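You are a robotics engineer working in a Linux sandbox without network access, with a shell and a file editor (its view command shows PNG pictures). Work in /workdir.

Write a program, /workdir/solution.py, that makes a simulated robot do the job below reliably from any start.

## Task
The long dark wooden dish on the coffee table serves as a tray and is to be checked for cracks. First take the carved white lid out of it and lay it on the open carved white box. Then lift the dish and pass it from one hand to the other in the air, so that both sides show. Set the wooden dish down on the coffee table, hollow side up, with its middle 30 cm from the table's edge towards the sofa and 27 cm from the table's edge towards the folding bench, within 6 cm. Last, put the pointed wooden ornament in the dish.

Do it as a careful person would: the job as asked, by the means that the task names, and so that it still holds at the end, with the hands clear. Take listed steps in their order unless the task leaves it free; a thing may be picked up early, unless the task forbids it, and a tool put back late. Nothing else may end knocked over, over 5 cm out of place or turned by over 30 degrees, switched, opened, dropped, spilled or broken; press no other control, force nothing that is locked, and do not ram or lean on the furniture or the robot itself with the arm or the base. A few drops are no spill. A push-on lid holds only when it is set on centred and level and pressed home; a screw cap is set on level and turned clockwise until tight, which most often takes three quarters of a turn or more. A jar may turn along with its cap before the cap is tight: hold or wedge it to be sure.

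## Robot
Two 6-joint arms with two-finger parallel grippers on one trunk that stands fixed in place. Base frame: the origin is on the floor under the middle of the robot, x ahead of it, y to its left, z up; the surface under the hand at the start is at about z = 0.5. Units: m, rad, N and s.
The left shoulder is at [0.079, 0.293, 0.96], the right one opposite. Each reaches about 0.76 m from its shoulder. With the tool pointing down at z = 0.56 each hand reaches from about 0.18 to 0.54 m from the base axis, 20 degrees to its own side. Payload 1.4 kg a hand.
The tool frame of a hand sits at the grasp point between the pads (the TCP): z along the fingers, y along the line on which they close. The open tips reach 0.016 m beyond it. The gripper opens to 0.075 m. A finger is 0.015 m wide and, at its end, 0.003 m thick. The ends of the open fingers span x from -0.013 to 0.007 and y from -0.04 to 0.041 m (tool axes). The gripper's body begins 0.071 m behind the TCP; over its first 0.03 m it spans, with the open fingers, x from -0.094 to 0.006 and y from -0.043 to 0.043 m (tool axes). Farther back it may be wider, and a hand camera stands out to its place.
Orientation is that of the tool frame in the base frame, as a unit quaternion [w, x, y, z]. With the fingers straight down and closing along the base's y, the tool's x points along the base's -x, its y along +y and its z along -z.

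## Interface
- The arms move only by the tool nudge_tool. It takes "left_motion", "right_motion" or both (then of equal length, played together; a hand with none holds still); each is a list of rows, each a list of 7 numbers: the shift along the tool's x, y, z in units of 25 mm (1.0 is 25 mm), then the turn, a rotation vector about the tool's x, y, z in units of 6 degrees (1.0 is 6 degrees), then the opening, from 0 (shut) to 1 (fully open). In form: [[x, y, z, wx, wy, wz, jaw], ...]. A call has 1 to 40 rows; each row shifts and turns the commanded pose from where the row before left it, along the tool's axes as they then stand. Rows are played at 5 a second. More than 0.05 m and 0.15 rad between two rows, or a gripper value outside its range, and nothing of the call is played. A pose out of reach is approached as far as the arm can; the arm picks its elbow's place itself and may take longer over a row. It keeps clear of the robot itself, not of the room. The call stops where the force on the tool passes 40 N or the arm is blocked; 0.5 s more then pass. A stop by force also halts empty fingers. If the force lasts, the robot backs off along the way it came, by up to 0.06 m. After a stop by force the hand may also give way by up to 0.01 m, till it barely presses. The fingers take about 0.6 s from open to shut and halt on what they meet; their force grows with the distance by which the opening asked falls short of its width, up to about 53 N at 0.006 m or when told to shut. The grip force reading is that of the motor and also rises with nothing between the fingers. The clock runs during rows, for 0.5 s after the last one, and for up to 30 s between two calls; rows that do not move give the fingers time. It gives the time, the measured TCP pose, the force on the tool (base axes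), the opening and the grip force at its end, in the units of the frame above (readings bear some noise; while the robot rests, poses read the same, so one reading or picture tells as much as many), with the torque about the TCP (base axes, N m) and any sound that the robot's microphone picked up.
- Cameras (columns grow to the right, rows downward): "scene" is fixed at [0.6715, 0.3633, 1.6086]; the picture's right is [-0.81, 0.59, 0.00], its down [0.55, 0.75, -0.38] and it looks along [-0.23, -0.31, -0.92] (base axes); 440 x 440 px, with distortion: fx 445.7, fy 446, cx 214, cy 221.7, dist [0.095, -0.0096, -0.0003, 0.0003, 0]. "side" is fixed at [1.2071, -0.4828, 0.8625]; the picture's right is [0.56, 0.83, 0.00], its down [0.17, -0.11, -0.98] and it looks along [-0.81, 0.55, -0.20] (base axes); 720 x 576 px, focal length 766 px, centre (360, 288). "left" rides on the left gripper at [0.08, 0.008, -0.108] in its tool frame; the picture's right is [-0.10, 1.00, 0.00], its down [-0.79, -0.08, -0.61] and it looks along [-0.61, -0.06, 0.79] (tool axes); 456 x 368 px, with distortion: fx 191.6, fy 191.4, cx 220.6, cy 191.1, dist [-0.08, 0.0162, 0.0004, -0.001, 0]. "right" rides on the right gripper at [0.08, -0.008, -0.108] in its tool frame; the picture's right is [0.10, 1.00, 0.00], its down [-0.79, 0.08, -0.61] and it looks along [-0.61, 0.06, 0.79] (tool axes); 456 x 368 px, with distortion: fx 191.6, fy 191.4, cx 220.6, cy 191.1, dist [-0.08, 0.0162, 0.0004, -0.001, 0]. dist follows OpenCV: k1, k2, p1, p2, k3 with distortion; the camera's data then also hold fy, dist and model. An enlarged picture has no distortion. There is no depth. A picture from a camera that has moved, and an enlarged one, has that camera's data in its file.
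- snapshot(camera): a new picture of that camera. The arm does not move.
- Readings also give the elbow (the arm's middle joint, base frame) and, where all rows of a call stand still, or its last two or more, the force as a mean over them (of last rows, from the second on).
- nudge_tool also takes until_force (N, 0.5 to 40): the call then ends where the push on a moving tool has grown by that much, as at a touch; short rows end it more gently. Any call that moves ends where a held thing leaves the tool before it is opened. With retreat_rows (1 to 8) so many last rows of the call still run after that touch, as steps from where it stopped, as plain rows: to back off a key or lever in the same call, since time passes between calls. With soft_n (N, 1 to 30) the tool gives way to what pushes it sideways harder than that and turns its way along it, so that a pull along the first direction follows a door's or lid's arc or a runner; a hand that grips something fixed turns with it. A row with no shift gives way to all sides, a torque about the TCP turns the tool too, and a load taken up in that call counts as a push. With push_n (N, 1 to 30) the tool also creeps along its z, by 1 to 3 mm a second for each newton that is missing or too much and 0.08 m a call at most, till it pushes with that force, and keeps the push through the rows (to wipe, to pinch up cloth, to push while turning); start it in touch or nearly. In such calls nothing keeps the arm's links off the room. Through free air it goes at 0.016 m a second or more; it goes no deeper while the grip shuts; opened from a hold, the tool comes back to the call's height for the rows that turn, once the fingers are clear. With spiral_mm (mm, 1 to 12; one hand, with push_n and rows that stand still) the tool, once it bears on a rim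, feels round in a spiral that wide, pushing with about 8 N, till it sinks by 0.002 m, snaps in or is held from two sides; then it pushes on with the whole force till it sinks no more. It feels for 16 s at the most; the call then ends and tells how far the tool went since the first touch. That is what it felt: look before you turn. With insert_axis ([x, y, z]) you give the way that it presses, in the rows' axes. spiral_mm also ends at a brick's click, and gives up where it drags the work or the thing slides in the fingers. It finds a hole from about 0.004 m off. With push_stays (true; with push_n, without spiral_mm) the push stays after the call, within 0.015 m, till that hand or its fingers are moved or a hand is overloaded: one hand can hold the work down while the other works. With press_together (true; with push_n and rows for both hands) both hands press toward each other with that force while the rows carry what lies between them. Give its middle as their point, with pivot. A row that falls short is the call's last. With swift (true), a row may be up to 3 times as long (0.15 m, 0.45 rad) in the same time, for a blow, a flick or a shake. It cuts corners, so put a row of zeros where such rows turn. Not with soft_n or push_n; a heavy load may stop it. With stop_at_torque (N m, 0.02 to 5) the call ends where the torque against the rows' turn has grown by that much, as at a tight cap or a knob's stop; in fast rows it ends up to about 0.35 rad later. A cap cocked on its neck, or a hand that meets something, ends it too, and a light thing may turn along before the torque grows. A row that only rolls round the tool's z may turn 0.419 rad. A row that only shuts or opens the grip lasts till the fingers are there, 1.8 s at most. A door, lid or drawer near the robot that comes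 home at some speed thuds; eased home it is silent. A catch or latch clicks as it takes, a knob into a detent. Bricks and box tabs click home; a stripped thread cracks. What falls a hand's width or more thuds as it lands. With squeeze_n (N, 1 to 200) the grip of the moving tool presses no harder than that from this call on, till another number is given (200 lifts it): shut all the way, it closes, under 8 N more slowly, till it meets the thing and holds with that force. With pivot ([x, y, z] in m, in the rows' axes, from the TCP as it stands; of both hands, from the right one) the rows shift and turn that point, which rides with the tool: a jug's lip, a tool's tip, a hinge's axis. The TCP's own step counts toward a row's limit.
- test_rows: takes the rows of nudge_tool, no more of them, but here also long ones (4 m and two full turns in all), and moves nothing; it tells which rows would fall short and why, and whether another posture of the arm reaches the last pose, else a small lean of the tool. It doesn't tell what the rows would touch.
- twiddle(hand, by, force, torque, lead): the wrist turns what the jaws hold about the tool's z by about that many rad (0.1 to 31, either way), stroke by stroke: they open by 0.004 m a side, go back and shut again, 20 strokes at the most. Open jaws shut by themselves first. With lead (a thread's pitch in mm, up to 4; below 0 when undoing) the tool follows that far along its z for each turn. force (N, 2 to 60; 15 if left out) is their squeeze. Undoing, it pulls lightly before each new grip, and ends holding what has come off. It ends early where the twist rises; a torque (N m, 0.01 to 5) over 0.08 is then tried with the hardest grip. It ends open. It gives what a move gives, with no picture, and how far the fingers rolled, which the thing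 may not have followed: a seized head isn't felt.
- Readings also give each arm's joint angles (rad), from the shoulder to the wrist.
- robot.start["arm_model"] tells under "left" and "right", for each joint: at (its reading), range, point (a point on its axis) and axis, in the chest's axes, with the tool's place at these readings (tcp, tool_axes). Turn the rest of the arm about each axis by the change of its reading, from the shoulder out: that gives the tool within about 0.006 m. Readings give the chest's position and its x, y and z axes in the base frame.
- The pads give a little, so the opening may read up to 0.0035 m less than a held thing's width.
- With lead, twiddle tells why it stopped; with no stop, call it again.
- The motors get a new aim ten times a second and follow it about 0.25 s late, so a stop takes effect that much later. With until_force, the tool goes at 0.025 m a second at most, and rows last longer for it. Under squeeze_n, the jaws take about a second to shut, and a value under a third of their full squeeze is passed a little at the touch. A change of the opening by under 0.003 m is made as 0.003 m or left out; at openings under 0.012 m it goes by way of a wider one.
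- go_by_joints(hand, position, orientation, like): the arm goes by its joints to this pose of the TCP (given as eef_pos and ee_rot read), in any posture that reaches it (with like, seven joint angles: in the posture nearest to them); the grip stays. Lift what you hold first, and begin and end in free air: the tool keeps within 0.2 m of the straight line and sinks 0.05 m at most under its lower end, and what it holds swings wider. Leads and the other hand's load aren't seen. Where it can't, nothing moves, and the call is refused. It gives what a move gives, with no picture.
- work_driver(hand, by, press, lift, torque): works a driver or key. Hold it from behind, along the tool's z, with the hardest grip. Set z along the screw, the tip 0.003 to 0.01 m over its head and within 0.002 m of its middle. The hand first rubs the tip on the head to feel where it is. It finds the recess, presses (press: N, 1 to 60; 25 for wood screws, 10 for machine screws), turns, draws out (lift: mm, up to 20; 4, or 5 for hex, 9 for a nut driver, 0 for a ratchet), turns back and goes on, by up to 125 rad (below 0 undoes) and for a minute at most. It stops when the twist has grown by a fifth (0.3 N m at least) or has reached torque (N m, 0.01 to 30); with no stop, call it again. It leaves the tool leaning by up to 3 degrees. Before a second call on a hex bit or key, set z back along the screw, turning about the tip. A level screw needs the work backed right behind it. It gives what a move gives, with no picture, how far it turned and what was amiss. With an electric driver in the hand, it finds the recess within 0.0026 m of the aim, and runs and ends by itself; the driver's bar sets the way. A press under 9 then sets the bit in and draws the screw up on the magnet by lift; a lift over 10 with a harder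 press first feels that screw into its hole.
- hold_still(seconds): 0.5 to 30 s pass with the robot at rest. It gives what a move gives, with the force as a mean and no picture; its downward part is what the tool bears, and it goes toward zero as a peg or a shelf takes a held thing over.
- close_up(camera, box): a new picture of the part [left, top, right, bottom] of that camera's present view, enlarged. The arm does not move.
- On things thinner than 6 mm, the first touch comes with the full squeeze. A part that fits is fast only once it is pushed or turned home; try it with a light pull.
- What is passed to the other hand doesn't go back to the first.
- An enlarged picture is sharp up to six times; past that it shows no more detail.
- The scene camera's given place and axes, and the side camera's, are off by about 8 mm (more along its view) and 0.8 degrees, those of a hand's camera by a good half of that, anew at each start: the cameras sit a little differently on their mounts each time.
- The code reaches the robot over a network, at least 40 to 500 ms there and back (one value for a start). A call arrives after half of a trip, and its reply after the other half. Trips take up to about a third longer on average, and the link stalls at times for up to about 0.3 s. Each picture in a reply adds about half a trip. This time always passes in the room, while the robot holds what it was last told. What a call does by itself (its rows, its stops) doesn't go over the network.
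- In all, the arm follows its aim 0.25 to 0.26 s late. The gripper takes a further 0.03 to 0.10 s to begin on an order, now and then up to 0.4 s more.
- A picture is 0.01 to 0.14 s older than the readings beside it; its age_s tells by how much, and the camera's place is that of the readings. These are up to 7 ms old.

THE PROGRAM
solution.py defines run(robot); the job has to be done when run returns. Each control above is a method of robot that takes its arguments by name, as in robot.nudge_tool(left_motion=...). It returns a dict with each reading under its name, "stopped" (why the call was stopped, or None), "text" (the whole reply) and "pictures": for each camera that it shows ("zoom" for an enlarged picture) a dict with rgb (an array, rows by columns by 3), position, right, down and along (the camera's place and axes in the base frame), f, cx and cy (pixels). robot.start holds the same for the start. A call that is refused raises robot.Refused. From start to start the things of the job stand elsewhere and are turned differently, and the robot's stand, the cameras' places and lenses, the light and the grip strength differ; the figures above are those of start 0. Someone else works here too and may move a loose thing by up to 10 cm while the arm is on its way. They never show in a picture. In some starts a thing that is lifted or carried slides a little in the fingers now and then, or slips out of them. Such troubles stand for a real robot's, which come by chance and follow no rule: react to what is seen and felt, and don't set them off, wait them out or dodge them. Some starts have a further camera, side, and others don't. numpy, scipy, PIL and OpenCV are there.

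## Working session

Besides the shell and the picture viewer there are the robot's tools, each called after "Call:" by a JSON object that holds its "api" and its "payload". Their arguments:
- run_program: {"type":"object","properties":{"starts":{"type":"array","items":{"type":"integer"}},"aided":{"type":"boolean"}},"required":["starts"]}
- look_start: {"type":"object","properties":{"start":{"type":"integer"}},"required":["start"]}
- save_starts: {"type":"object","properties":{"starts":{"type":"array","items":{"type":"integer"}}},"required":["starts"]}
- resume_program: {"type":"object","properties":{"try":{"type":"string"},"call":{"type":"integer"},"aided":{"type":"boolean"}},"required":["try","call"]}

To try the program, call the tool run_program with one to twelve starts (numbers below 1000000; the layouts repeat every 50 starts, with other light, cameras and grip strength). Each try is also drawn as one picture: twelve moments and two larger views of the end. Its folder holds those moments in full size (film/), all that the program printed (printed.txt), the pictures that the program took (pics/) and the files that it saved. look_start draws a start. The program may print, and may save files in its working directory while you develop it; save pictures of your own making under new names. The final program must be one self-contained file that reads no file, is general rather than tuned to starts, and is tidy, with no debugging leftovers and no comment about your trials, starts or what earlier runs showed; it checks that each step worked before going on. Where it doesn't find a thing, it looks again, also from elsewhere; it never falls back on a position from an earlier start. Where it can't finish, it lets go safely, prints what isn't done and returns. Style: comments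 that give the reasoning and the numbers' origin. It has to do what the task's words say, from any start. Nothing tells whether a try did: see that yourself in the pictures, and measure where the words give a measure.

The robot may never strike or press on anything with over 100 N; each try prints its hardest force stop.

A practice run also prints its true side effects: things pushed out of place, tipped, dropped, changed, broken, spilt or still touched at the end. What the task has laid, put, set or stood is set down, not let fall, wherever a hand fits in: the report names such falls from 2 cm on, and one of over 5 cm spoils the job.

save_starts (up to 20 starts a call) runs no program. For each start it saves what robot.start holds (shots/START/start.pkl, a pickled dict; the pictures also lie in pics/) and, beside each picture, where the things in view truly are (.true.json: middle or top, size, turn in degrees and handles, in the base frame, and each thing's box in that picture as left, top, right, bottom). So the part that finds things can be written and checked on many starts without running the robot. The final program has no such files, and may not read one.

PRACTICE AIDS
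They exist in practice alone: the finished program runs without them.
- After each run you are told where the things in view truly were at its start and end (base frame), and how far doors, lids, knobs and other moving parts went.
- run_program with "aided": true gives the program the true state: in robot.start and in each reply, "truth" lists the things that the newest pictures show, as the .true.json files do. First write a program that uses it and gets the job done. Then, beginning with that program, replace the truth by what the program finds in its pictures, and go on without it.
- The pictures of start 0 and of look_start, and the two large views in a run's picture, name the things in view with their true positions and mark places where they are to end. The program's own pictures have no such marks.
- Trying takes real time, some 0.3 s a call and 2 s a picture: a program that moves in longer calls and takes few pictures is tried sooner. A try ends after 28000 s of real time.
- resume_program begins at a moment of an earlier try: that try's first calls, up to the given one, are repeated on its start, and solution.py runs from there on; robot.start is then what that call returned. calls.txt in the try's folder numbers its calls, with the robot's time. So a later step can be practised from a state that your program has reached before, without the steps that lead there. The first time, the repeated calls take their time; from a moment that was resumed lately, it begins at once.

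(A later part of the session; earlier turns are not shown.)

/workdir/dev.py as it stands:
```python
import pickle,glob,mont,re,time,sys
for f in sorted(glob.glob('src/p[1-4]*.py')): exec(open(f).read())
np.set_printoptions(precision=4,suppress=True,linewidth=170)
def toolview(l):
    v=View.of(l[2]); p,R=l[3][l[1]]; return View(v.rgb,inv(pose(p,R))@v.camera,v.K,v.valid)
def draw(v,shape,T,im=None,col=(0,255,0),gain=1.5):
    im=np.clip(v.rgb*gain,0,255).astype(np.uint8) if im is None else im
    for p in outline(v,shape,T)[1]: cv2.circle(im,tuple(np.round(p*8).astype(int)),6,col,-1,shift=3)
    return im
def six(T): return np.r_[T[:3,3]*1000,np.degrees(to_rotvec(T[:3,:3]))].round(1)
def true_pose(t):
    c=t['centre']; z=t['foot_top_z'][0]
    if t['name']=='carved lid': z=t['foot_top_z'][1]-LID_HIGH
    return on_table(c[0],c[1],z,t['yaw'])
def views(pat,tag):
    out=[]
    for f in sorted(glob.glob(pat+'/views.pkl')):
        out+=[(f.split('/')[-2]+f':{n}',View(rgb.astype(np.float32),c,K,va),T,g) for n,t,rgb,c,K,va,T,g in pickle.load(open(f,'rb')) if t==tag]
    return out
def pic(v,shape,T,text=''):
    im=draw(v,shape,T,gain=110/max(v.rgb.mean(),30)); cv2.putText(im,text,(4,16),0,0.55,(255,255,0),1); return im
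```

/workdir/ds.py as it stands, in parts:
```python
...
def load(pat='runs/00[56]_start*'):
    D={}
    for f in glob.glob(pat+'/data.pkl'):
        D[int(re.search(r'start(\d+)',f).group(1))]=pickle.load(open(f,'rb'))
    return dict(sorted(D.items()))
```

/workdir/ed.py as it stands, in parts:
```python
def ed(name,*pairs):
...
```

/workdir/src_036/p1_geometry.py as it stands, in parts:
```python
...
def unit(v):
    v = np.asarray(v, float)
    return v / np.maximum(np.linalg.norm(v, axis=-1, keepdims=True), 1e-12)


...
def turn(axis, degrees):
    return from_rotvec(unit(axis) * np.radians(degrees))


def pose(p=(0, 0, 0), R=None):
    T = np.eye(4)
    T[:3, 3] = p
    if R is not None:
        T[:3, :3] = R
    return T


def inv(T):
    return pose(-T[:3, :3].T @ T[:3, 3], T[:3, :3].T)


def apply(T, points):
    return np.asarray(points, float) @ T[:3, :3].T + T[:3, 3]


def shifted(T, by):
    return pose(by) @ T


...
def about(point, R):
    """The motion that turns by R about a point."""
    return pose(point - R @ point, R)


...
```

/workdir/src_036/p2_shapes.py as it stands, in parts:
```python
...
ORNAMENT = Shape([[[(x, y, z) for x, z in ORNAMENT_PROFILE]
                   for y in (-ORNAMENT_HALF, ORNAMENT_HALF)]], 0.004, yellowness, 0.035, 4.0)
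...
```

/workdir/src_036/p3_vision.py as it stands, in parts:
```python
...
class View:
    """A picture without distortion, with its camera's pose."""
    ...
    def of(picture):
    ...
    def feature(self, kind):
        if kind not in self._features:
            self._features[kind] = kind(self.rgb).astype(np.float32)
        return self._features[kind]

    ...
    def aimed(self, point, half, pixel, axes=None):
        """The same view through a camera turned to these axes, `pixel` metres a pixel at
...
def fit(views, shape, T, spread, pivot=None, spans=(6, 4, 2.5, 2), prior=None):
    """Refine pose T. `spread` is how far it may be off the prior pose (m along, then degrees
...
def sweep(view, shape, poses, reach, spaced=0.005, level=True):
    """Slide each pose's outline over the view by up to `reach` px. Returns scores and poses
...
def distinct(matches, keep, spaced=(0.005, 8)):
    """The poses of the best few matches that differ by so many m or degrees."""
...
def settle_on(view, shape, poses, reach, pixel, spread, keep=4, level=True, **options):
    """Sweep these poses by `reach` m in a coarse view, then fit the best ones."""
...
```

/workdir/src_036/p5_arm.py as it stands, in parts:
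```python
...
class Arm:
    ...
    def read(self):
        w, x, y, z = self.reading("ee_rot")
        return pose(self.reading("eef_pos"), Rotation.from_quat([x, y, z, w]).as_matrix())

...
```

```bash
cd /workdir && cat z_debug.py | head -60; python - <<'E'
import glob,re,numpy as np
for f in sorted(glob.glob('runs/02[7-9]_*/dbg.txt')+glob.glob('runs/03*_*/dbg.txt')):
    L=open(f).read().split('\n')
    out=[]
    for l in L:
        if 'ornament plan' in l: out.append(l.split('plan')[1])
        m=re.match(r'\[(\d+)\] (\w+) sees ornament \[[^\]]*\] \[([^\]]*)\] ([\d.]+)$',l)
        if m: out.append(f"{m[1]}: dz{float(m[3].split()[2]):.0f} {m[4]}")
    print(f.split('/')[1],' | '.join(out))
E
```

```text
import pickle, traceback, os
np.set_printoptions(precision=4,suppress=True,linewidth=170)
DBG={'n':0,'truth':{},'dir':'.','t':0}
def say(*a): print(f"[{DBG['n']}]",*a,file=open(DBG['dir']+'/dbg.txt','a'))
def six(T): return np.r_[T[:3,3]*1000,np.degrees(to_rotvec(T[:3,:3]))].round(1)
VIEWS=[]
def show(v,shape,T,tag,guess=None):
    VIEWS.append((DBG['n'],tag,v.rgb.astype(np.uint8),v.camera,v.K,v.valid,T,guess))
    im=np.clip(v.rgb*(110/max(v.rgb.mean(),30))*(0.6+0.4*v.valid[...,None]),0,255).astype(np.uint8)
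    for p in outline(v,shape,T)[1]: cv2.circle(im,tuple(int(a) for a in np.round(p*8)),7,(0,255,0),-1,shift=3)
    cv2.putText(im,f"{DBG['n']} {tag}",(4,16),0,0.55,(255,255,0),1)
    cv2.imwrite(f"{DBG['dir']}/d{DBG['n']:03d}_{tag}.jpg",im[...,::-1])
def say_room(room,missing):
    say('room',*[f"{n} {(T[:3,3]*1000).round()} {heading(T):.0f}{' lean %.0f'%lean(T) if lean(T)>1.5 else ''} |" for n,T in room.things.items()],'MISSING' if missing else '',*missing)
def name_of(shape): return {id(s):n for n,s in SHAPES.items()}.get(id(shape),'table')
SIDE=globals().get("SIDE",False)
def side_view(job,p,half):
    if SIDE:
        v=job.link.picture('side'if 'side' in job.link.robot.start['pictures'] else 'scene'); show(v.aimed(p,half,half/300),DISH,pose((0,0,-9)),'side')
        for n in ('wooden dish','wooden ornament'):
            if n in DBG['truth']: t=DBG['truth'][n]; say('   TRUTH',n,t['centre'],t['yaw'],'tilt',t['tilt'])
class Recorder:
    def __init__(s,robot): s.r=robot; s.start=robot.start; s.Refused=robot.Refused; s.log=[robot.start]
    def __getattr__(s,name):
        def call(**k):
            DBG['n']+=1
            r=getattr(s.r,name)(**k); s.log.append((name,k,r))
            for t in r.get('truth',[]): DBG['truth'][t['name']]=t
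            if r.get('stopped'): say('STOPPED',r['stopped'])
            if 'sound' in r.get('text','').lower() or 'hear' in r.get('text','').lower(): say('TEXT',[l for l in r['text'].splitlines() if 'sound' in l.lower() or 'hear' in l.lower()])
            return r
        return call
_run=run
def run(robot):
    rec=Recorder(robot)
    try:
        if 'RESUME' in globals():
            rec.start=pickle.load(open('/workdir/runs/'+RESUME[0]+'/rec.pkl','rb'))[0]; rec.log=[rec.start]
            job=Job(rec); job.link.readings=rec.hold_still(seconds=.5); job.passed=job.shown=RESUME[1]
            for arm in job.arms: arm.aim=arm.read; arm.opening=min(1,arm.gap/JAW+0.002)
            import re
            m=re.search(r'room.*box \[([^]]*)\] (-?\d+)',open('/workdir/runs/'+RESUME[0]+'/dbg.txt').read())
            job.room.things['box']=on_table(*(np.array(m.group(1).split(),float)/1000),float(m.group(2)))
            if RESUME[1] or globals().get('LIDON'): job.room.things['lid']=raised(job.room.things['box'],.027)
            print(RESUME[2](job) if len(RESUME)>2 else job.work())
        else: _run(rec)
    except Exception: say(traceback.format_exc())
    say('end time',[l[2]['time'] for l in rec.log[1:] if 'time' in l[2]][-1:])
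    pickle.dump(VIEWS,open(DBG['dir']+'/views.pkl','wb'))
    if DBG['dir']=='.': pickle.dump(rec.log,open('rec.pkl','wb'))
027_start14  left tilt 63 (0.025, 0.035)
027_start19 
027_start25  left tilt 62 (0.055, 0.069)
027_start27  left tilt 21 (0.025, 0.035)
027_start29  left tilt 56 (0.025, 0.035)
027_start3 
027_start30  left tilt 58 (0.055, 0.069) |  left tilt 63 (0.025, 0.035)
027_start33  left tilt 62 (0.055, 0.069)
027_start34 
027_start7  left tilt 58 (0.055, 0.069)
028_start19  left tilt 0 (0.025, 0.035)
028_start3  left tilt 58 (0.055, 0.069)
028_start34  left tilt 14 (0.025, 0.035)
028_start60  left tilt 21 (0.025, 0.035)
028_start63  left tilt 0 (0.025, 0.035)
028_start65  left tilt 0 (0.025, 0.035)
028_start66  left tilt 42 (0.025, 0.035)
028_start67  left tilt 21 (0.025, 0.035)
028_start68  left tilt 49 (0.025, 0.035)
028_start71  left tilt 49 (0.025, 0.035)
029_start19 
030_start19 
031_start3 
032_start34  left tilt 14 (0.025, 0.035) | 108: dz-4 0.73 | 108: dz1 0.63 | 110: dz-1 0.84
032_start72  left tilt 58 (0.055, 0.069) | 97: dz1 0.86 | 97: dz2 0.53 | 99: dz2 0.85
032_start73  left tilt 14 (0.025, 0.035) | 136: dz-5 0.88 | 136: dz-12 0.83 | 138: dz2 0.84
032_start74  left tilt 0 (0.025, 0.035) | 104: dz-15 0.86 | 104: dz2 0.69 | 106: dz6 0.82
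032_start76  left tilt 28 (0.025, 0.035) | 94: dz-12 0.80 | 94: dz-17 0.73 | 96: dz-1 0.75
032_start78  left tilt 21 (0.025, 0.035) | 104: dz-8 0.88 | 104: dz-12 0.81 | 106: dz-1 0.88
032_start81  left tilt 14 (0.025, 0.035) | 99: dz-7 0.75 | 99: dz-7 0.93 | 101: dz3 0.89
032_start82  left tilt 28 (0.025, 0.035) | 97: dz2 0.77 | 97: dz1 0.74 | 99: dz-2 0.81
032_start85  left tilt 49 (0.025, 0.035) | 100: dz6 0.83 | 100: dz5 0.74 | 102: dz2 0.86
032_start87  left tilt 28 (0.025, 0.035) | 100: dz-5 0.57 | 100: dz-9 0.67 | 102: dz2 0.62
032_start88  left tilt 58 (0.055, 0.069) | 98: dz1 0.86 | 98: dz4 0.50 | 100: dz1 0.81
032_start89  left tilt 35 (0.025, 0.035) | 101: dz-8 0.71 | 101: dz-6 0.72 | 103: dz4 0.80
033_start0 
034_start100  left tilt 56 (0.025, 0.035) | 101: dz-5 0.82 | 101: dz-5 0.77 | 103: dz3 0.82
034_start101  left tilt 56 (0.025, 0.035) | 102: dz-10 0.82 | 102: dz-10 0.78 | 104: dz3 0.83
034_start104  left tilt 0 (0.025, 0.035) | 101: dz-2 0.93 | 101: dz-5 0.83 | 103: dz-2 0.85
034_start106  left tilt 58 (0.055, 0.069) | 105: dz6 0.88 | 105: dz13 0.51 | 107: dz5 0.85
034_start108  left tilt 56 (0.025, 0.035) | 138: dz-11 0.78 | 138: dz-11 0.76 | 140: dz0 0.84 |  left tilt 63 (0.025, 0.035) | 179: dz-9 0.84 | 179: dz-9 0.81 | 181: dz-2 0.83 |  left tilt 58 (0.055, 0.069) | 215: dz-17 0.83 | 215: dz-17 0.51 | 217: dz2 0.82
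034_start114  left tilt 56 (0.025, 0.035) | 98: dz8 0.77 | 98: dz8 0.74 | 100: dz3 0.79
034_start120  left tilt 0 (0.025, 0.035) | 105: dz-5 0.90 | 105: dz-0 0.81 | 107: dz1 0.85
034_start125  left tilt 62 (0.055, 0.069) | 99: dz10 0.83 | 99: dz10 0.52 | 101: dz1 0.77
034_start129  left tilt 58 (0.055, 0.069) | 133: dz12 0.87 | 133: dz17 0.62 | 135: dz1 0.83
034_start133  left tilt 62 (0.055, 0.069) | 102: dz-14 0.88 | 102: dz-11 0.56 | 104: dz3 0.80
034_start136  left tilt 58 (0.055, 0.069) | 112: dz1 0.87 | 112: dz12 0.55 | 114: dz3 0.84
034_start72  left tilt 58 (0.055, 0.069) | 99: dz1 0.90 | 99: dz-0 0.54 | 101: dz1 0.84
037_start110  left tilt 21 (0.025, 0.035) | 100: dz-10 0.74 | 100: dz-8 0.70 | 102: dz3 0.79
037_start113  left tilt 0 (0.025, 0.035) | 100: dz-10 0.86 | 100: dz-10 0.81 | 102: dz-0 0.84
037_start117  left tilt 14 (0.025, 0.035) | 96: dz-7 0.96 | 96: dz-5 0.81 | 98: dz5 0.94
037_start121  left tilt 49 (0.025, 0.035) | 124: dz-12 0.79 | 124: dz-11 0.74 | 126: dz3 0.85
037_start153  left tilt 56 (0.055, 0.069) | 103: dz18 0.84 | 103: dz20 0.50 | 105: dz-1 0.83
037_start156  left tilt 56 (0.055, 0.069) | 120: dz6 0.85 | 120: dz9 0.56 | 122: dz1 0.84
037_start158  left tilt 49 (0.025, 0.035) | 180: dz-11 0.90 | 180: dz-13 0.83 | 182: dz1 0.89 |  left tilt 63 (0.025, 0.035) | 202: dz-6 0.87 | 202: dz-12 0.83 | 204: dz-4 0.86
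037_start170  left tilt 0 (0.025, 0.035) | 102: dz-3 0.91 | 102: dz0 0.82 | 104: dz-0 0.90
037_start175  left tilt 65 (0.055, 0.069) | 103: dz11 0.90 | 103: dz10 0.55 | 105: dz1 0.82
037_start179  left tilt 70 (0.025, 0.035) | 104: dz-42 0.61 | 104: dz-4 0.66 | 106: dz3 0.70 |  left tilt 63 (0.025, 0.035) | 153: dz8 0.82 | 153: dz-0 0.80 | 155: dz3 0.88
037_start183  left tilt 62 (0.055, 0.069) | 108: dz-14 0.88 | 108: dz-9 0.52 | 110: dz5 0.78
037_start186  left tilt 56 (0.055, 0.069) | 93: dz0 0.83 | 93: dz7 0.54 | 95: dz4 0.82
```

```bash
cd /workdir && cat > t40.py <<'E'
from dev import *
V=[x for x in views('runs/037_start179','ornament')]
print([x[0] for x in V])
n,v,T,g=V[0]
shape=ORNAMENT
reach,slack=0.045,6
middle=apply(g,shape.middle); towards=unit(middle-v.eye)
poses=[shifted(about(middle,turn(Z,a))@g,towards*d) for a in (-slack,0,slack) for d in np.linspace(-.6,.6,5)*reach]
pixel=0.0009
coarse=v.aimed(middle,shape.radius*1.3+reach,pixel)
sp=max(0.005,min(reach/3,shape.radius/15))
m=sweep(coarse,shape,poses,int(reach/pixel),sp,False)
P=distinct(m,20,(sp,8))+[g]
print('eye',v.eye,'guess',six(g))
ims=[]
for Tn in P:
    f=fit([v],shape,Tn,(reach/3,)*3+(slack/2,)*3,prior=g,pivot=v.eye)
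    print(((Tn-g)[:3,3]*1000).round(0),'->',((f.T-g)[:3,3]*1000).round(0),six(f.T@inv(g))[3:],round(f.share,2),round(f.merit,2))
y=v.feature(yellowness)
cv2.imwrite('v/a.png',np.hstack([np.clip(v.rgb[...,::-1],0,255).astype(np.uint8),cv2.cvtColor(np.clip((y+0.1)*800,0,255).astype(np.uint8),cv2.COLOR_GRAY2BGR),pic(v,shape,g)[...,::-1]]))
E
python t40.py
```

```text
['037_start179:104', '037_start179:104', '037_start179:106', '037_start179:153', '037_start179:155']
eye [0.4471 0.0594 0.5989] guess [613.5 203.1 499.4   1.1   0.2  43.2]
[ 19. -19. -43.] -> [  7. -30. -43.] [-4.   1.8 -1.3] 0.51 0.47
[ 18. -20. -48.] -> [  8. -30. -44.] [-4.4  2.5 -1.3] 0.52 0.48
[ 31. -11. -43.] -> [ 11. -30. -40.] [-4.6  0.8 -2.4] 0.58 0.54
[  7. -26. -43.] -> [-15. -40. -43.] [-3.5  2.8 -2.2] 0.45 0.4
[ 30. -13. -51.] -> [ 11. -30. -44.] [-4.9  1.4 -2.1] 0.58 0.54
[ 33.  -9. -34.] -> [ 11. -30. -34.] [-4.7  0.7 -2.5] 0.56 0.53
[ -5. -32. -40.] -> [-29. -48. -40.] [-3.6  3.3 -0.3] 0.47 0.4
[ 21. -16. -35.] -> [ -4. -40. -35.] [-4.4 -1.1 -4.4] 0.57 0.51
[-16. -38. -34.] -> [-23. -43. -34.] [-2.8  2.9  0.7] 0.52 0.46
[ -4. -30. -33.] -> [-24. -44. -34.] [-3.1  2.9 -0.1] 0.5 0.45
[-15. -36. -29.] -> [-32. -47. -32.] [-2.7  2.9  1.1] 0.44 0.37
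[ -2. -28. -23.] -> [-12. -38. -21.] [-4.7  2.6  1.7] 0.43 0.38
[-13. -36. -24.] -> [-11. -39. -22.] [-4.1  0.9 -0.8] 0.48 0.44
[  9. -21. -27.] -> [-18. -42. -28.] [-3.4  1.  -1.5] 0.5 0.46
[  9. -25. -35.] -> [ 13. -28. -34.] [-4.3  0.3 -1.6] 0.52 0.49
[ 11. -19. -17.] -> [  2. -34. -15.] [-5.3 -1.  -0.2] 0.53 0.5
[  8. -26. -41.] -> [ 12. -30. -40.] [-4.8  1.1 -2.8] 0.6 0.56
[ 20. -19. -43.] -> [ 12. -30. -42.] [-4.8  1.2 -3.3] 0.6 0.56
[ 32. -13. -45.] -> [ 10. -29. -44.] [-4.1  1.4 -3.2] 0.59 0.55
[ 19. -21. -49.] -> [ 12. -30. -44.] [-5.1  1.5 -3.2] 0.59 0.55
[0. 0. 0.] -> [-5. -2.  4.] [ 0.9 -0.1  0.2] 0.21 0.21
```

View /workdir/v/a.png

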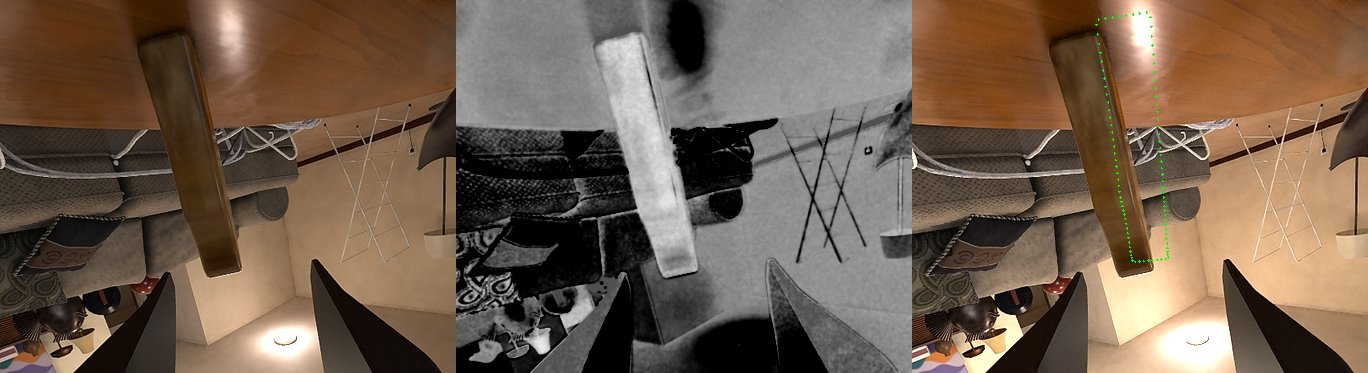

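```bash
cd /workdir && cat > t41.py <<'E'
from dev import *
import sys
from multiprocessing import Pool
cam=View.of(pickle.load(open('runs/037_start179/rec.pkl','rb'))[0]['pictures']['left'])
s=pickle.load(open('runs/037_start179/rec.pkl','rb'))[0]
w,x,y,z=s['left_ee_rot']; mount=inv(pose(s['left_eef_pos'],Rotation.from_quat([x,y,z,w]).as_matrix()))@cam.camera
def sight(v,shape,g,reach,slack,mode):
    middle=apply(g,shape.middle); towards=unit(middle-v.eye)
    turns=[turn(Z,a) for a in (-slack,0,slack)]
    if mode==1: turns+=[turn(towards,a) for a in (-slack,slack)]
    if mode==2: turns=[turn(towards,a) for a in (-slack,0,slack)]
    if mode==3: turns=[turn(towards,a) for a in np.linspace(-slack,slack,5)]
    poses=[shifted(about(middle,R)@g,towards*d) for R in turns for d in np.linspace(-.6,.6,5)*reach]
    return settle_on(v,shape,poses,reach,max(0.0009,shape.radius/100),(reach/3,)*3+(slack/2,)*3,keep=20,level=False,prior=g,pivot=(v.camera@inv(mount))[:3,3])
def job(x):
    n,v,T,g=x
    out=n
    for mode in (0,1,2,3):
        f=sight(v,ORNAMENT,g,0.045,6,mode)
        out+=f" | {((f.T-g)[:3,3]*1000).round(0)} {f.share:.2f}"
    return out
if __name__=='__main__':
    V=[]
    for p in sys.argv[1:]:
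        seen=set()
        allv=views(p,'ornament')
        for k,x in enumerate(allv):
            run,c=x[0].split(':')
            if x[0] in seen or f"{run}:{int(c)-2}" in seen: continue
            seen.add(x[0]); V.append(x)
    with Pool(2) as P:
        for o in P.imap(job,V): print(o,flush=True)
E
time python t41.py 'runs/037_*' 'runs/034_*'
```

```text
037_start110:100 | [ -1. -12. -10.] 0.74 | [ -1. -12. -10.] 0.74 | [ -1. -12. -10.] 0.74 | [ -1. -12. -10.] 0.74
037_start113:100 | [ 13. -16.  -9.] 0.86 | [ 13. -16.  -9.] 0.86 | [ 13. -16.  -9.] 0.86 | [ 13. -15.  -9.] 0.86
037_start117:96 | [ 15. -15.  -7.] 0.96 | [ 15. -15.  -7.] 0.96 | [ 15. -15.  -7.] 0.95 | [ 15. -15.  -7.] 0.95
037_start121:124 | [ -0. -18. -12.] 0.79 | [ -0. -18. -12.] 0.79 | [ -0. -18. -12.] 0.79 | [ -0. -18. -12.] 0.79
037_start153:103 | [ 9. -4. 18.] 0.84 | [ 9. -4. 18.] 0.84 | [11. -4. 17.] 0.81 | [ 6. -2. 15.] 0.80
037_start156:120 | [  7. -21.   6.] 0.85 | [ 13. -22.   7.] 0.86 | [ 13. -22.   7.] 0.86 | [ 13. -22.   7.] 0.86
037_start158:180 | [ -2.  13. -11.] 0.90 | [ -2.  13. -11.] 0.90 | [ -2.  13. -11.] 0.90 | [ -2.  13. -11.] 0.90
037_start158:202 | [-2. 16. -6.] 0.87 | [-2. 16. -6.] 0.87 | [-3. 16. -6.] 0.87 | [-2. 16. -6.] 0.87
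037_start170:102 | [ 11. -24.  -3.] 0.91 | [ 11. -24.  -3.] 0.91 | [ 11. -24.  -3.] 0.91 | [ 11. -24.  -3.] 0.91
037_start175:103 | [  6. -30.  11.] 0.90 | [  6. -30.  11.] 0.89 | [  6. -30.  11.] 0.90 | [  6. -30.  11.] 0.90
037_start179:104 | [ 16. -27. -42.] 0.61 | [ 15. -24.  10.] 0.91 | [ 15. -24.  10.] 0.91 | [ 15. -24.  10.] 0.91
037_start179:153 | [ 19. -25.   8.] 0.82 | [ 16. -27.   8.] 0.89 | [ 16. -27.   8.] 0.89 | [ 16. -27.   8.] 0.89
037_start183:108 | [ 11. -14. -15.] 0.88 | [ 11. -14. -15.] 0.88 | [ 11. -14. -15.] 0.88 | [ 11. -14. -15.] 0.88
037_start186:93 | [  2. -14.   0.] 0.83 | [  2. -14.   0.] 0.83 | [  2. -14.   0.] 0.82 | [  2. -14.   0.] 0.82
034_start100:101 | [  8. -25.  -5.] 0.82 | [  8. -25.  -5.] 0.82 | [  8. -25.  -5.] 0.80 | [  8. -25.  -5.] 0.80
034_start101:102 | [ -0.  -2. -10.] 0.83 | [ -0.  -2. -10.] 0.83 | [-0. -4. -9.] 0.82 | [-0. -4. -9.] 0.83
034_start104:101 | [ 19. -24.  -2.] 0.93 | [ 18. -24.  -2.] 0.92 | [ 18. -24.  -2.] 0.92 | [ 18. -24.  -2.] 0.92
034_start106:105 | [ 13. -21.   6.] 0.88 | [ 13. -21.   6.] 0.88 | [ 13. -21.   7.] 0.88 | [ 13. -21.   7.] 0.88
034_start108:138 | [  0.  15. -11.] 0.78 | [  0.  15. -11.] 0.78 | [  6.  20. -11.] 0.78 | [  5.  19. -11.] 0.79
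034_start108:179 | [ 0. 11. -9.] 0.84 | [ 0. 11. -9.] 0.84 | [-6.  7. -9.] 0.77 | [-6.  7. -9.] 0.77
034_start108:215 | [ -2.  -9. -17.] 0.83 | [ -1. -10. -17.] 0.83 | [ -1. -10. -17.] 0.83 | [ -1. -10. -17.] 0.83
034_start114:98 | [ 14. -22.   8.] 0.77 | [ 14. -22.   8.] 0.77 | [ 13. -22.   8.] 0.77 | [ 13. -22.   8.] 0.77
034_start120:105 | [  7. -23.  -5.] 0.90 | [  7. -23.  -5.] 0.90 | [  7. -23.  -5.] 0.90 | [  7. -23.  -5.] 0.90
034_start125:99 | [ 13. -35.  10.] 0.83 | [ 13. -35.  10.] 0.84 | [ 13. -35.  10.] 0.84 | [ 13. -35.  10.] 0.84
034_start129:133 | [11.  7. 12.] 0.87 | [11.  7. 12.] 0.87 | [11.  7. 12.] 0.87 | [11.  7. 12.] 0.88
034_start133:102 | [ 11. -14. -14.] 0.88 | [ 11. -14. -14.] 0.88 | [ 11. -14. -14.] 0.88 | [ 11. -14. -14.] 0.88
034_start136:112 | [  4. -13.   1.] 0.87 | [  4. -13.   1.] 0.87 | [  5. -13.   1.] 0.87 | [  5. -13.   1.] 0.87
034_start72:99 | [  5. -23.   1.] 0.90 | [  5. -23.   1.] 0.90 | [  5. -23.   1.] 0.90 | [  6. -23.   0.] 0.87
real	0m20.182s
user	0m38.746s
sys	0m0.347s
```

```bash
cd /workdir && python - <<'E'
from ed import ed
ed('p7','''        towards = unit(middle - view.eye)
        for guess in guesses:
            poses = [shifted(about(middle, turn(Z, angle)) @ guess, towards * depth)
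                     for angle in (-slack, 0, slack) for depth in np.linspace(-0.6, 0.6, 5) * reach]
''','''        towards = unit(middle - view.eye)
        turns = [np.eye(3)] + [turn(axis, angle) for axis in (Z, towards) for angle in (-slack, slack)]
        for guess in guesses:
            poses = [shifted(about(middle, R) @ guess, towards * depth)
                     for R in turns for depth in np.linspace(-0.6, 0.6, 5) * reach]
''')
E
python build.py dev; cat t30.py; cat xlib.py; cat src/p6_room.py
```

```text
# can a toppled ornament be put in the dish?
import sim
from sim import *
from multiprocessing import Pool
sim.say=lambda *a:None
def one(st):
    j=job_at(st); O=j.room.things['ornament']
    first,meeting,second,place=j.plan_pass(j.right,j.left); j.room.things['dish']=levelled(place,.5); out=[]
    for s in (1,-1):
        T=O@pose((0,s*.08,0))@ORNAMENT_RESTS[2 if s>0 else 1]; j.room.things['ornament']=T
        if j.room.clearance(apply(T,ORNAMENT.corners),skip=('ornament','table'))<0: out.append('blocked'); continue
        t0=time.time(); P=list(j.ornament_plans()); out.append(f"{apply(T,ORNAMENT.middle)[:2].round(2)} {heading(T):.0f} {max([p[0] for p in P],default=-1):.2f} {time.time()-t0:.1f}s")
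    return st,out
with Pool(2) as p:
    for l in p.map(one,range(0,40,2)): print(*l)
def only(job,n):
    full=job.open_steps
    job.open_steps=lambda: [s for s in full() if s[0].__name__ in n]
    for a in job.arms: a.grip(JAW)
    return job.work()
def topple(job,which=0):
    for a in job.arms: a.grip(JAW)
    job.survey(); O=job.room.things['ornament']; arm=job.left; arm.grip(0)
    def free(s): return job.room.clearance(apply(O@pose((0,s*.07,0))@ORNAMENT_RESTS[1]@pose((0,0,0)),ORNAMENT.corners),skip=('ornament','table'))
    s=sorted((1,-1),key=free)[::-1][which]; say('topple',s,free(1),free(-1))
    p=apply(O,(0.005,0,0.105)); d=s*O[:3,1]
    R=max((turn(Z,y)@turn(Y,-t)@DOWN for t in range(0,70,10) for y in range(-40,41,20)),key=lambda R:min(arm.ease(pose(p+k*d,R)) for k in (-.06,.06))-lean(pose(R=R@DOWN))/400)
    job.travel(arm,pose(p-.06*d,R)); arm.move(pose(p+.05*d,R),GENTLE*2); arm.move(raised(arm.pose,.06)); arm.grip(JAW)
    return job.work()


# --------------------------------------------------------------------------------------
# What is on the table, as the fixed camera sees it.
# --------------------------------------------------------------------------------------

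def onto_dish(own):
    """The points of the dish's hollow side that lie nearest under or over these."""
    x = np.clip(own[:, 0], -DISH_HALF, DISH_HALF)
    y = np.clip(own[:, 1], -dish_half_width(x), dish_half_width(x))
    return np.column_stack([x, y, dish_surface(x, y)])


def outside_dish(own):
    return np.minimum(np.linalg.norm(own - onto_dish(own) + Z * DISH_WALL / 2, axis=1) - DISH_WALL / 2,
                      outside_block(own, 0.056, 0.037, 0, 0.02))


def outside_candle(own):
    radius = np.interp(own[:, 2], (0.085, 0.105), (CANDLE_RADIUS, 0.041))  # the jar has a neck
    return np.maximum(np.hypot(own[:, 0], own[:, 1]) - radius, own[:, 2] - CANDLE_HIGH)


# How far points, given in a thing's frame, are from it.
OUTSIDE = {
    "candle": outside_candle,
    "box": lambda own: np.minimum(outside_block(own, 0.053, 0.053, -BOX_FOOT, 0.018),
                                  outside_block(own, BOX_HALF, BOX_HALF, 0, BOX_HIGH + LID_HIGH)),
    "dish": outside_dish,
    "ornament": lambda own: outside_block(own, 0.036, ORNAMENT_HALF, 0, 0.142),
}


# In the order of the search: each find rules out a place for those after it.
SHAPES = {"dish": DISH, "lid": LID, "box": BOX, "candle": CANDLE, "ornament": ORNAMENT}
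# The ornament on a level floor, its middle over the origin: upright, or on either face.
ORNAMENT_RESTS = [np.eye(4)] + [pose((0, 0.065 * side, ORNAMENT_HALF), turn(X, 90 * side)) for side in (1, -1)]


def levelled(T, z):
    return on_table(T[0, 3], T[1, 3], z, heading(T))


def at_level(T, eye, z):
    """A pose set level at a height, where the line of sight from `eye` meets it."""
    ray = T[:3, 3] - eye
    return levelled(shifted(T, ray * (z - T[2, 3]) / ray[2]), z)


def level_distance(A, B):
    return np.linalg.norm(A[:2, 3] - B[:2, 3])


def over_dish(own, margin=0.0):
    """Which points, given in the dish's frame, lie within its outline."""
    x, y = np.abs(own[:, :2]).T
    return (x < DISH_HALF + margin) & (y < dish_half_width(x) + margin)


class FixedCamera:
    """The camera over the table. The table's top is level and its height is known, which
    corrects the camera's stated place in all but a shift along the table."""

    def __init__(self, link):
        self.link, self.whole, self.correction = link, None, np.eye(4)

    def find_table(self):
        self.whole = self.link.picture("scene")
        found = find_table(self.whole)
        say("table", six(found.T), f"{found.share:.2f}")  #DBG
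        if found.share < 0.3:
            raise Setback("the table is not found")
        table = levelled(found.T, TABLE_Z)
        self.correction = table @ inv(found.T)
        self.whole = self.whole.placed(self.correction @ self.whole.camera)
        return table

    def look(self, point=None, half=0.0):
        view = self.link.picture("scene", None if point is None else frame_on(self.whole, point, half))
        return view.placed(self.correction @ view.camera)


class Room:
    """The poses of the things. They count in the fixed camera's frame, which is up to
    25 mm off the robot's; each arm learns its own offset from what its camera sees."""

    def __init__(self):
        self.table, self.things = None, {}

    def clearance(self, points, radii=0.0, skip=()):
        gaps = [OUTSIDE[name](apply(inv(T), points)) for name, T in self.things.items()
                if name in OUTSIDE and name not in skip]
        if "table" not in skip:
            gaps.append(points[:, 2] - TABLE_Z)
        return np.min(np.min(gaps, axis=0) - radii)

    def search(self, look, names):
        """Find these things anew in the views that `look` gives, and return the missing
        ones. Those keep their last pose, as something to stay clear of."""
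        whole, missing = look(), []
        for name in names:
            T = getattr(self, f"_find_{name}")(look, whole)
            if T is None:
                missing.append(name)
            else:
                self.things[name] = T
        say_room(self, missing)  #DBG
        return missing

    def _sightings(self, look, whole, name, height, step, full, pixel, enough):
        """Where a level thing shows, with the enlarged view that it shows in. Its last
        place is tried first, then the likely ones in the whole view."""
        shape, level = SHAPES[name], on_table(0, 0, TABLE_Z + height)

        def guesses():
            if name in self.things:
                yield levelled(self.things[name], min(self.things[name][2, 3], TABLE_Z + 0.055))
            yield from candidates(whole, self.table, shape, level, step, full, pixel)

        for T in guesses():
            view = look(apply(T, shape.middle), shape.radius + 0.04)
            found = settle_on(view, shape, spun(T, step, full), 0.015, pixel / 2, STANDING)
            say(" ", name, six(found.T), f"{found.share:.2f}")  #DBG
            if found.share > enough:
                yield found.T, view

    def _find_candle(self, look, whole):
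        white = [self.things[name] for name in ("lid", "box") if name in self.things]
        poses = [T for T in candidates(whole, self.table, CANDLE, on_table(0, 0, TABLE_Z), 90, 90, 0.004, 6)
                 if all(level_distance(T, other) > CANDLE_RADIUS + 0.01 for other in white)]
        found = best_fit(whole, CANDLE, poses, STANDING, spans=(3, 2, 2))
        say("  candle", six(found.T), f"{found.share:.2f}")  #DBG
        return levelled(found.T, TABLE_Z) if found.share > 0.3 else None

    def _find_dish(self, look, whole):
        for T, view in self._sightings(look, whole, "dish", 0.0, 5, 180, 0.005, 0.45):
            return at_level(T, view.eye, TABLE_Z)

    def _find_lid(self, look, whole):
        """It may lie aslant, so a rough match is put on its support and then fitted afresh."""
        for seen, view in self._sightings(look, whole, "lid", LID_IN_DISH, 10, 90, 0.0025, 0.22):
            T = at_level(seen, view.eye, TABLE_Z + BOX_FOOT + BOX_HIGH + LID_PLUG)
            if "box" not in self.things or level_distance(T, self.things["box"]) > BOX_HALF:
                T = at_level(seen, view.eye, TABLE_Z + LID_IN_DISH)
                T = raised(self._rested(LID, T, view.eye), LID_PLUG)
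            poses = [T @ pose(R=turn(Z, angle)) for angle in range(-40, 50, 10)]
            found = settle_on(view, LID, poses, 0.01, 0.001, (0.01, 0.01, 0.001, 3, 3, 10))
            if found.share < 0.6:
                poses = [T @ pose(R=tilt @ turn(Z, angle)) for tilt in tilts(20) for angle in range(-40, 50, 10)]
                found = settle_on(view, LID, poses, 0.01, 0.001, (0.01, 0.01, 0.001, 8, 8, 10), keep=8)
                T = found.T
            say("  lid again", six(found.T), f"{found.share:.2f}")  #DBG
            if found.share > 0.55:
                return pose(found.T[:3, 3], T[:3, :3] @ turn(Z, heading(inv(T) @ found.T)))

    def _find_box(self, look, whole):
        box, lid = self.things.get("box"), self.things.get("lid")
        if box is not None and lid is not None and level_distance(lid, box) < 2 * BOX_HALF:
            return box  # the lid hides it
        for T, view in self._sightings(look, whole, "box", BOX_FOOT, 10, 90, 0.0025, 0.55):
            if lid is None or level_distance(T, lid) > 2 * BOX_HALF:
                return at_level(T, view.eye, TABLE_Z + BOX_FOOT)

    def _find_ornament(self, look, whole):
        """The first yellow spot where its outline fits and has its colour within."""
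        usual = np.median(seen_on(whole, TABLE, self.table, yellowness))
        for spot in yellow_spots(whole, self.table, usual):
            if "candle" in self.things and level_distance(pose(spot), self.things["candle"]) < 0.07:
                continue  # its wax is yellow too
            view, fits = look(spot, 0.13), []
            for rest in ORNAMENT_RESTS:
                poses = [on_table(*spot[:2], TABLE_Z + 0.01, yaw) @ rest for yaw in range(0, 360, 10)]
                T = settle_on(view, ORNAMENT, poses, 0.07, 0.0015, STANDING, keep=8).T @ inv(rest)
                T = self._rested(ORNAMENT, levelled(T, T[2, 3]) @ rest, view.eye)
                loose = 0.5 if lean(T @ inv(rest)) < 0.5 else 5  # in the dish it may lean
                fits.append(best_fit(view, ORNAMENT, [T, T @ MIRRORED], (0.01, 0.01, 0.002, loose, loose, 10),
                                     pivot=apply(T, ORNAMENT.middle)))
            found = max(fits, key=lambda f: f.share)
            yellow = seen_on(view, ORNAMENT, found.T, yellowness) > usual + 0.025
            say("  ornament", six(found.T), np.array([f.share for f in fits]).round(2), round(yellow.sum() / (yellow.size + 1), 2))  #DBG
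            show(view, ORNAMENT, found.T, "findornament")  #DBG
            if found.share > 0.45 and yellow.sum() > 0.25 * yellow.size and within_table(self.table, found.T[:3, 3]):
                return found.T

    def _rested(self, shape, T, eye):
        """A level pose, moved along the line of sight and tilted onto the dish or table."""
        heights = apply(T, shape.corners)[:, 2]
        feet = shape.corners[heights < heights.min() + 0.003]
        ray = apply(T, shape.middle) - eye
        for _ in range(3):
            points, floor = apply(T, feet), np.full(len(feet), TABLE_Z)
            if "dish" in self.things:
                own = apply(inv(self.things["dish"]), points)
                if over_dish(own.mean(axis=0, keepdims=True))[0]:
                    floor += onto_dish(own)[:, 2]
            centre = points.mean(axis=0)
            basis = np.column_stack([(points - centre)[:, :2], np.ones(len(feet))])
            plane = np.linalg.lstsq(basis, floor - points[:, 2], rcond=None)[0]
            rise = plane[2] + np.max(floor - points[:, 2] - basis @ plane)
            slope = np.clip((plane[1], -plane[0], 0), -0.4, 0.4)
            T = shifted(about(centre, from_rotvec(slope)) @ T, ray * rise / ray[2])
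        return T
```

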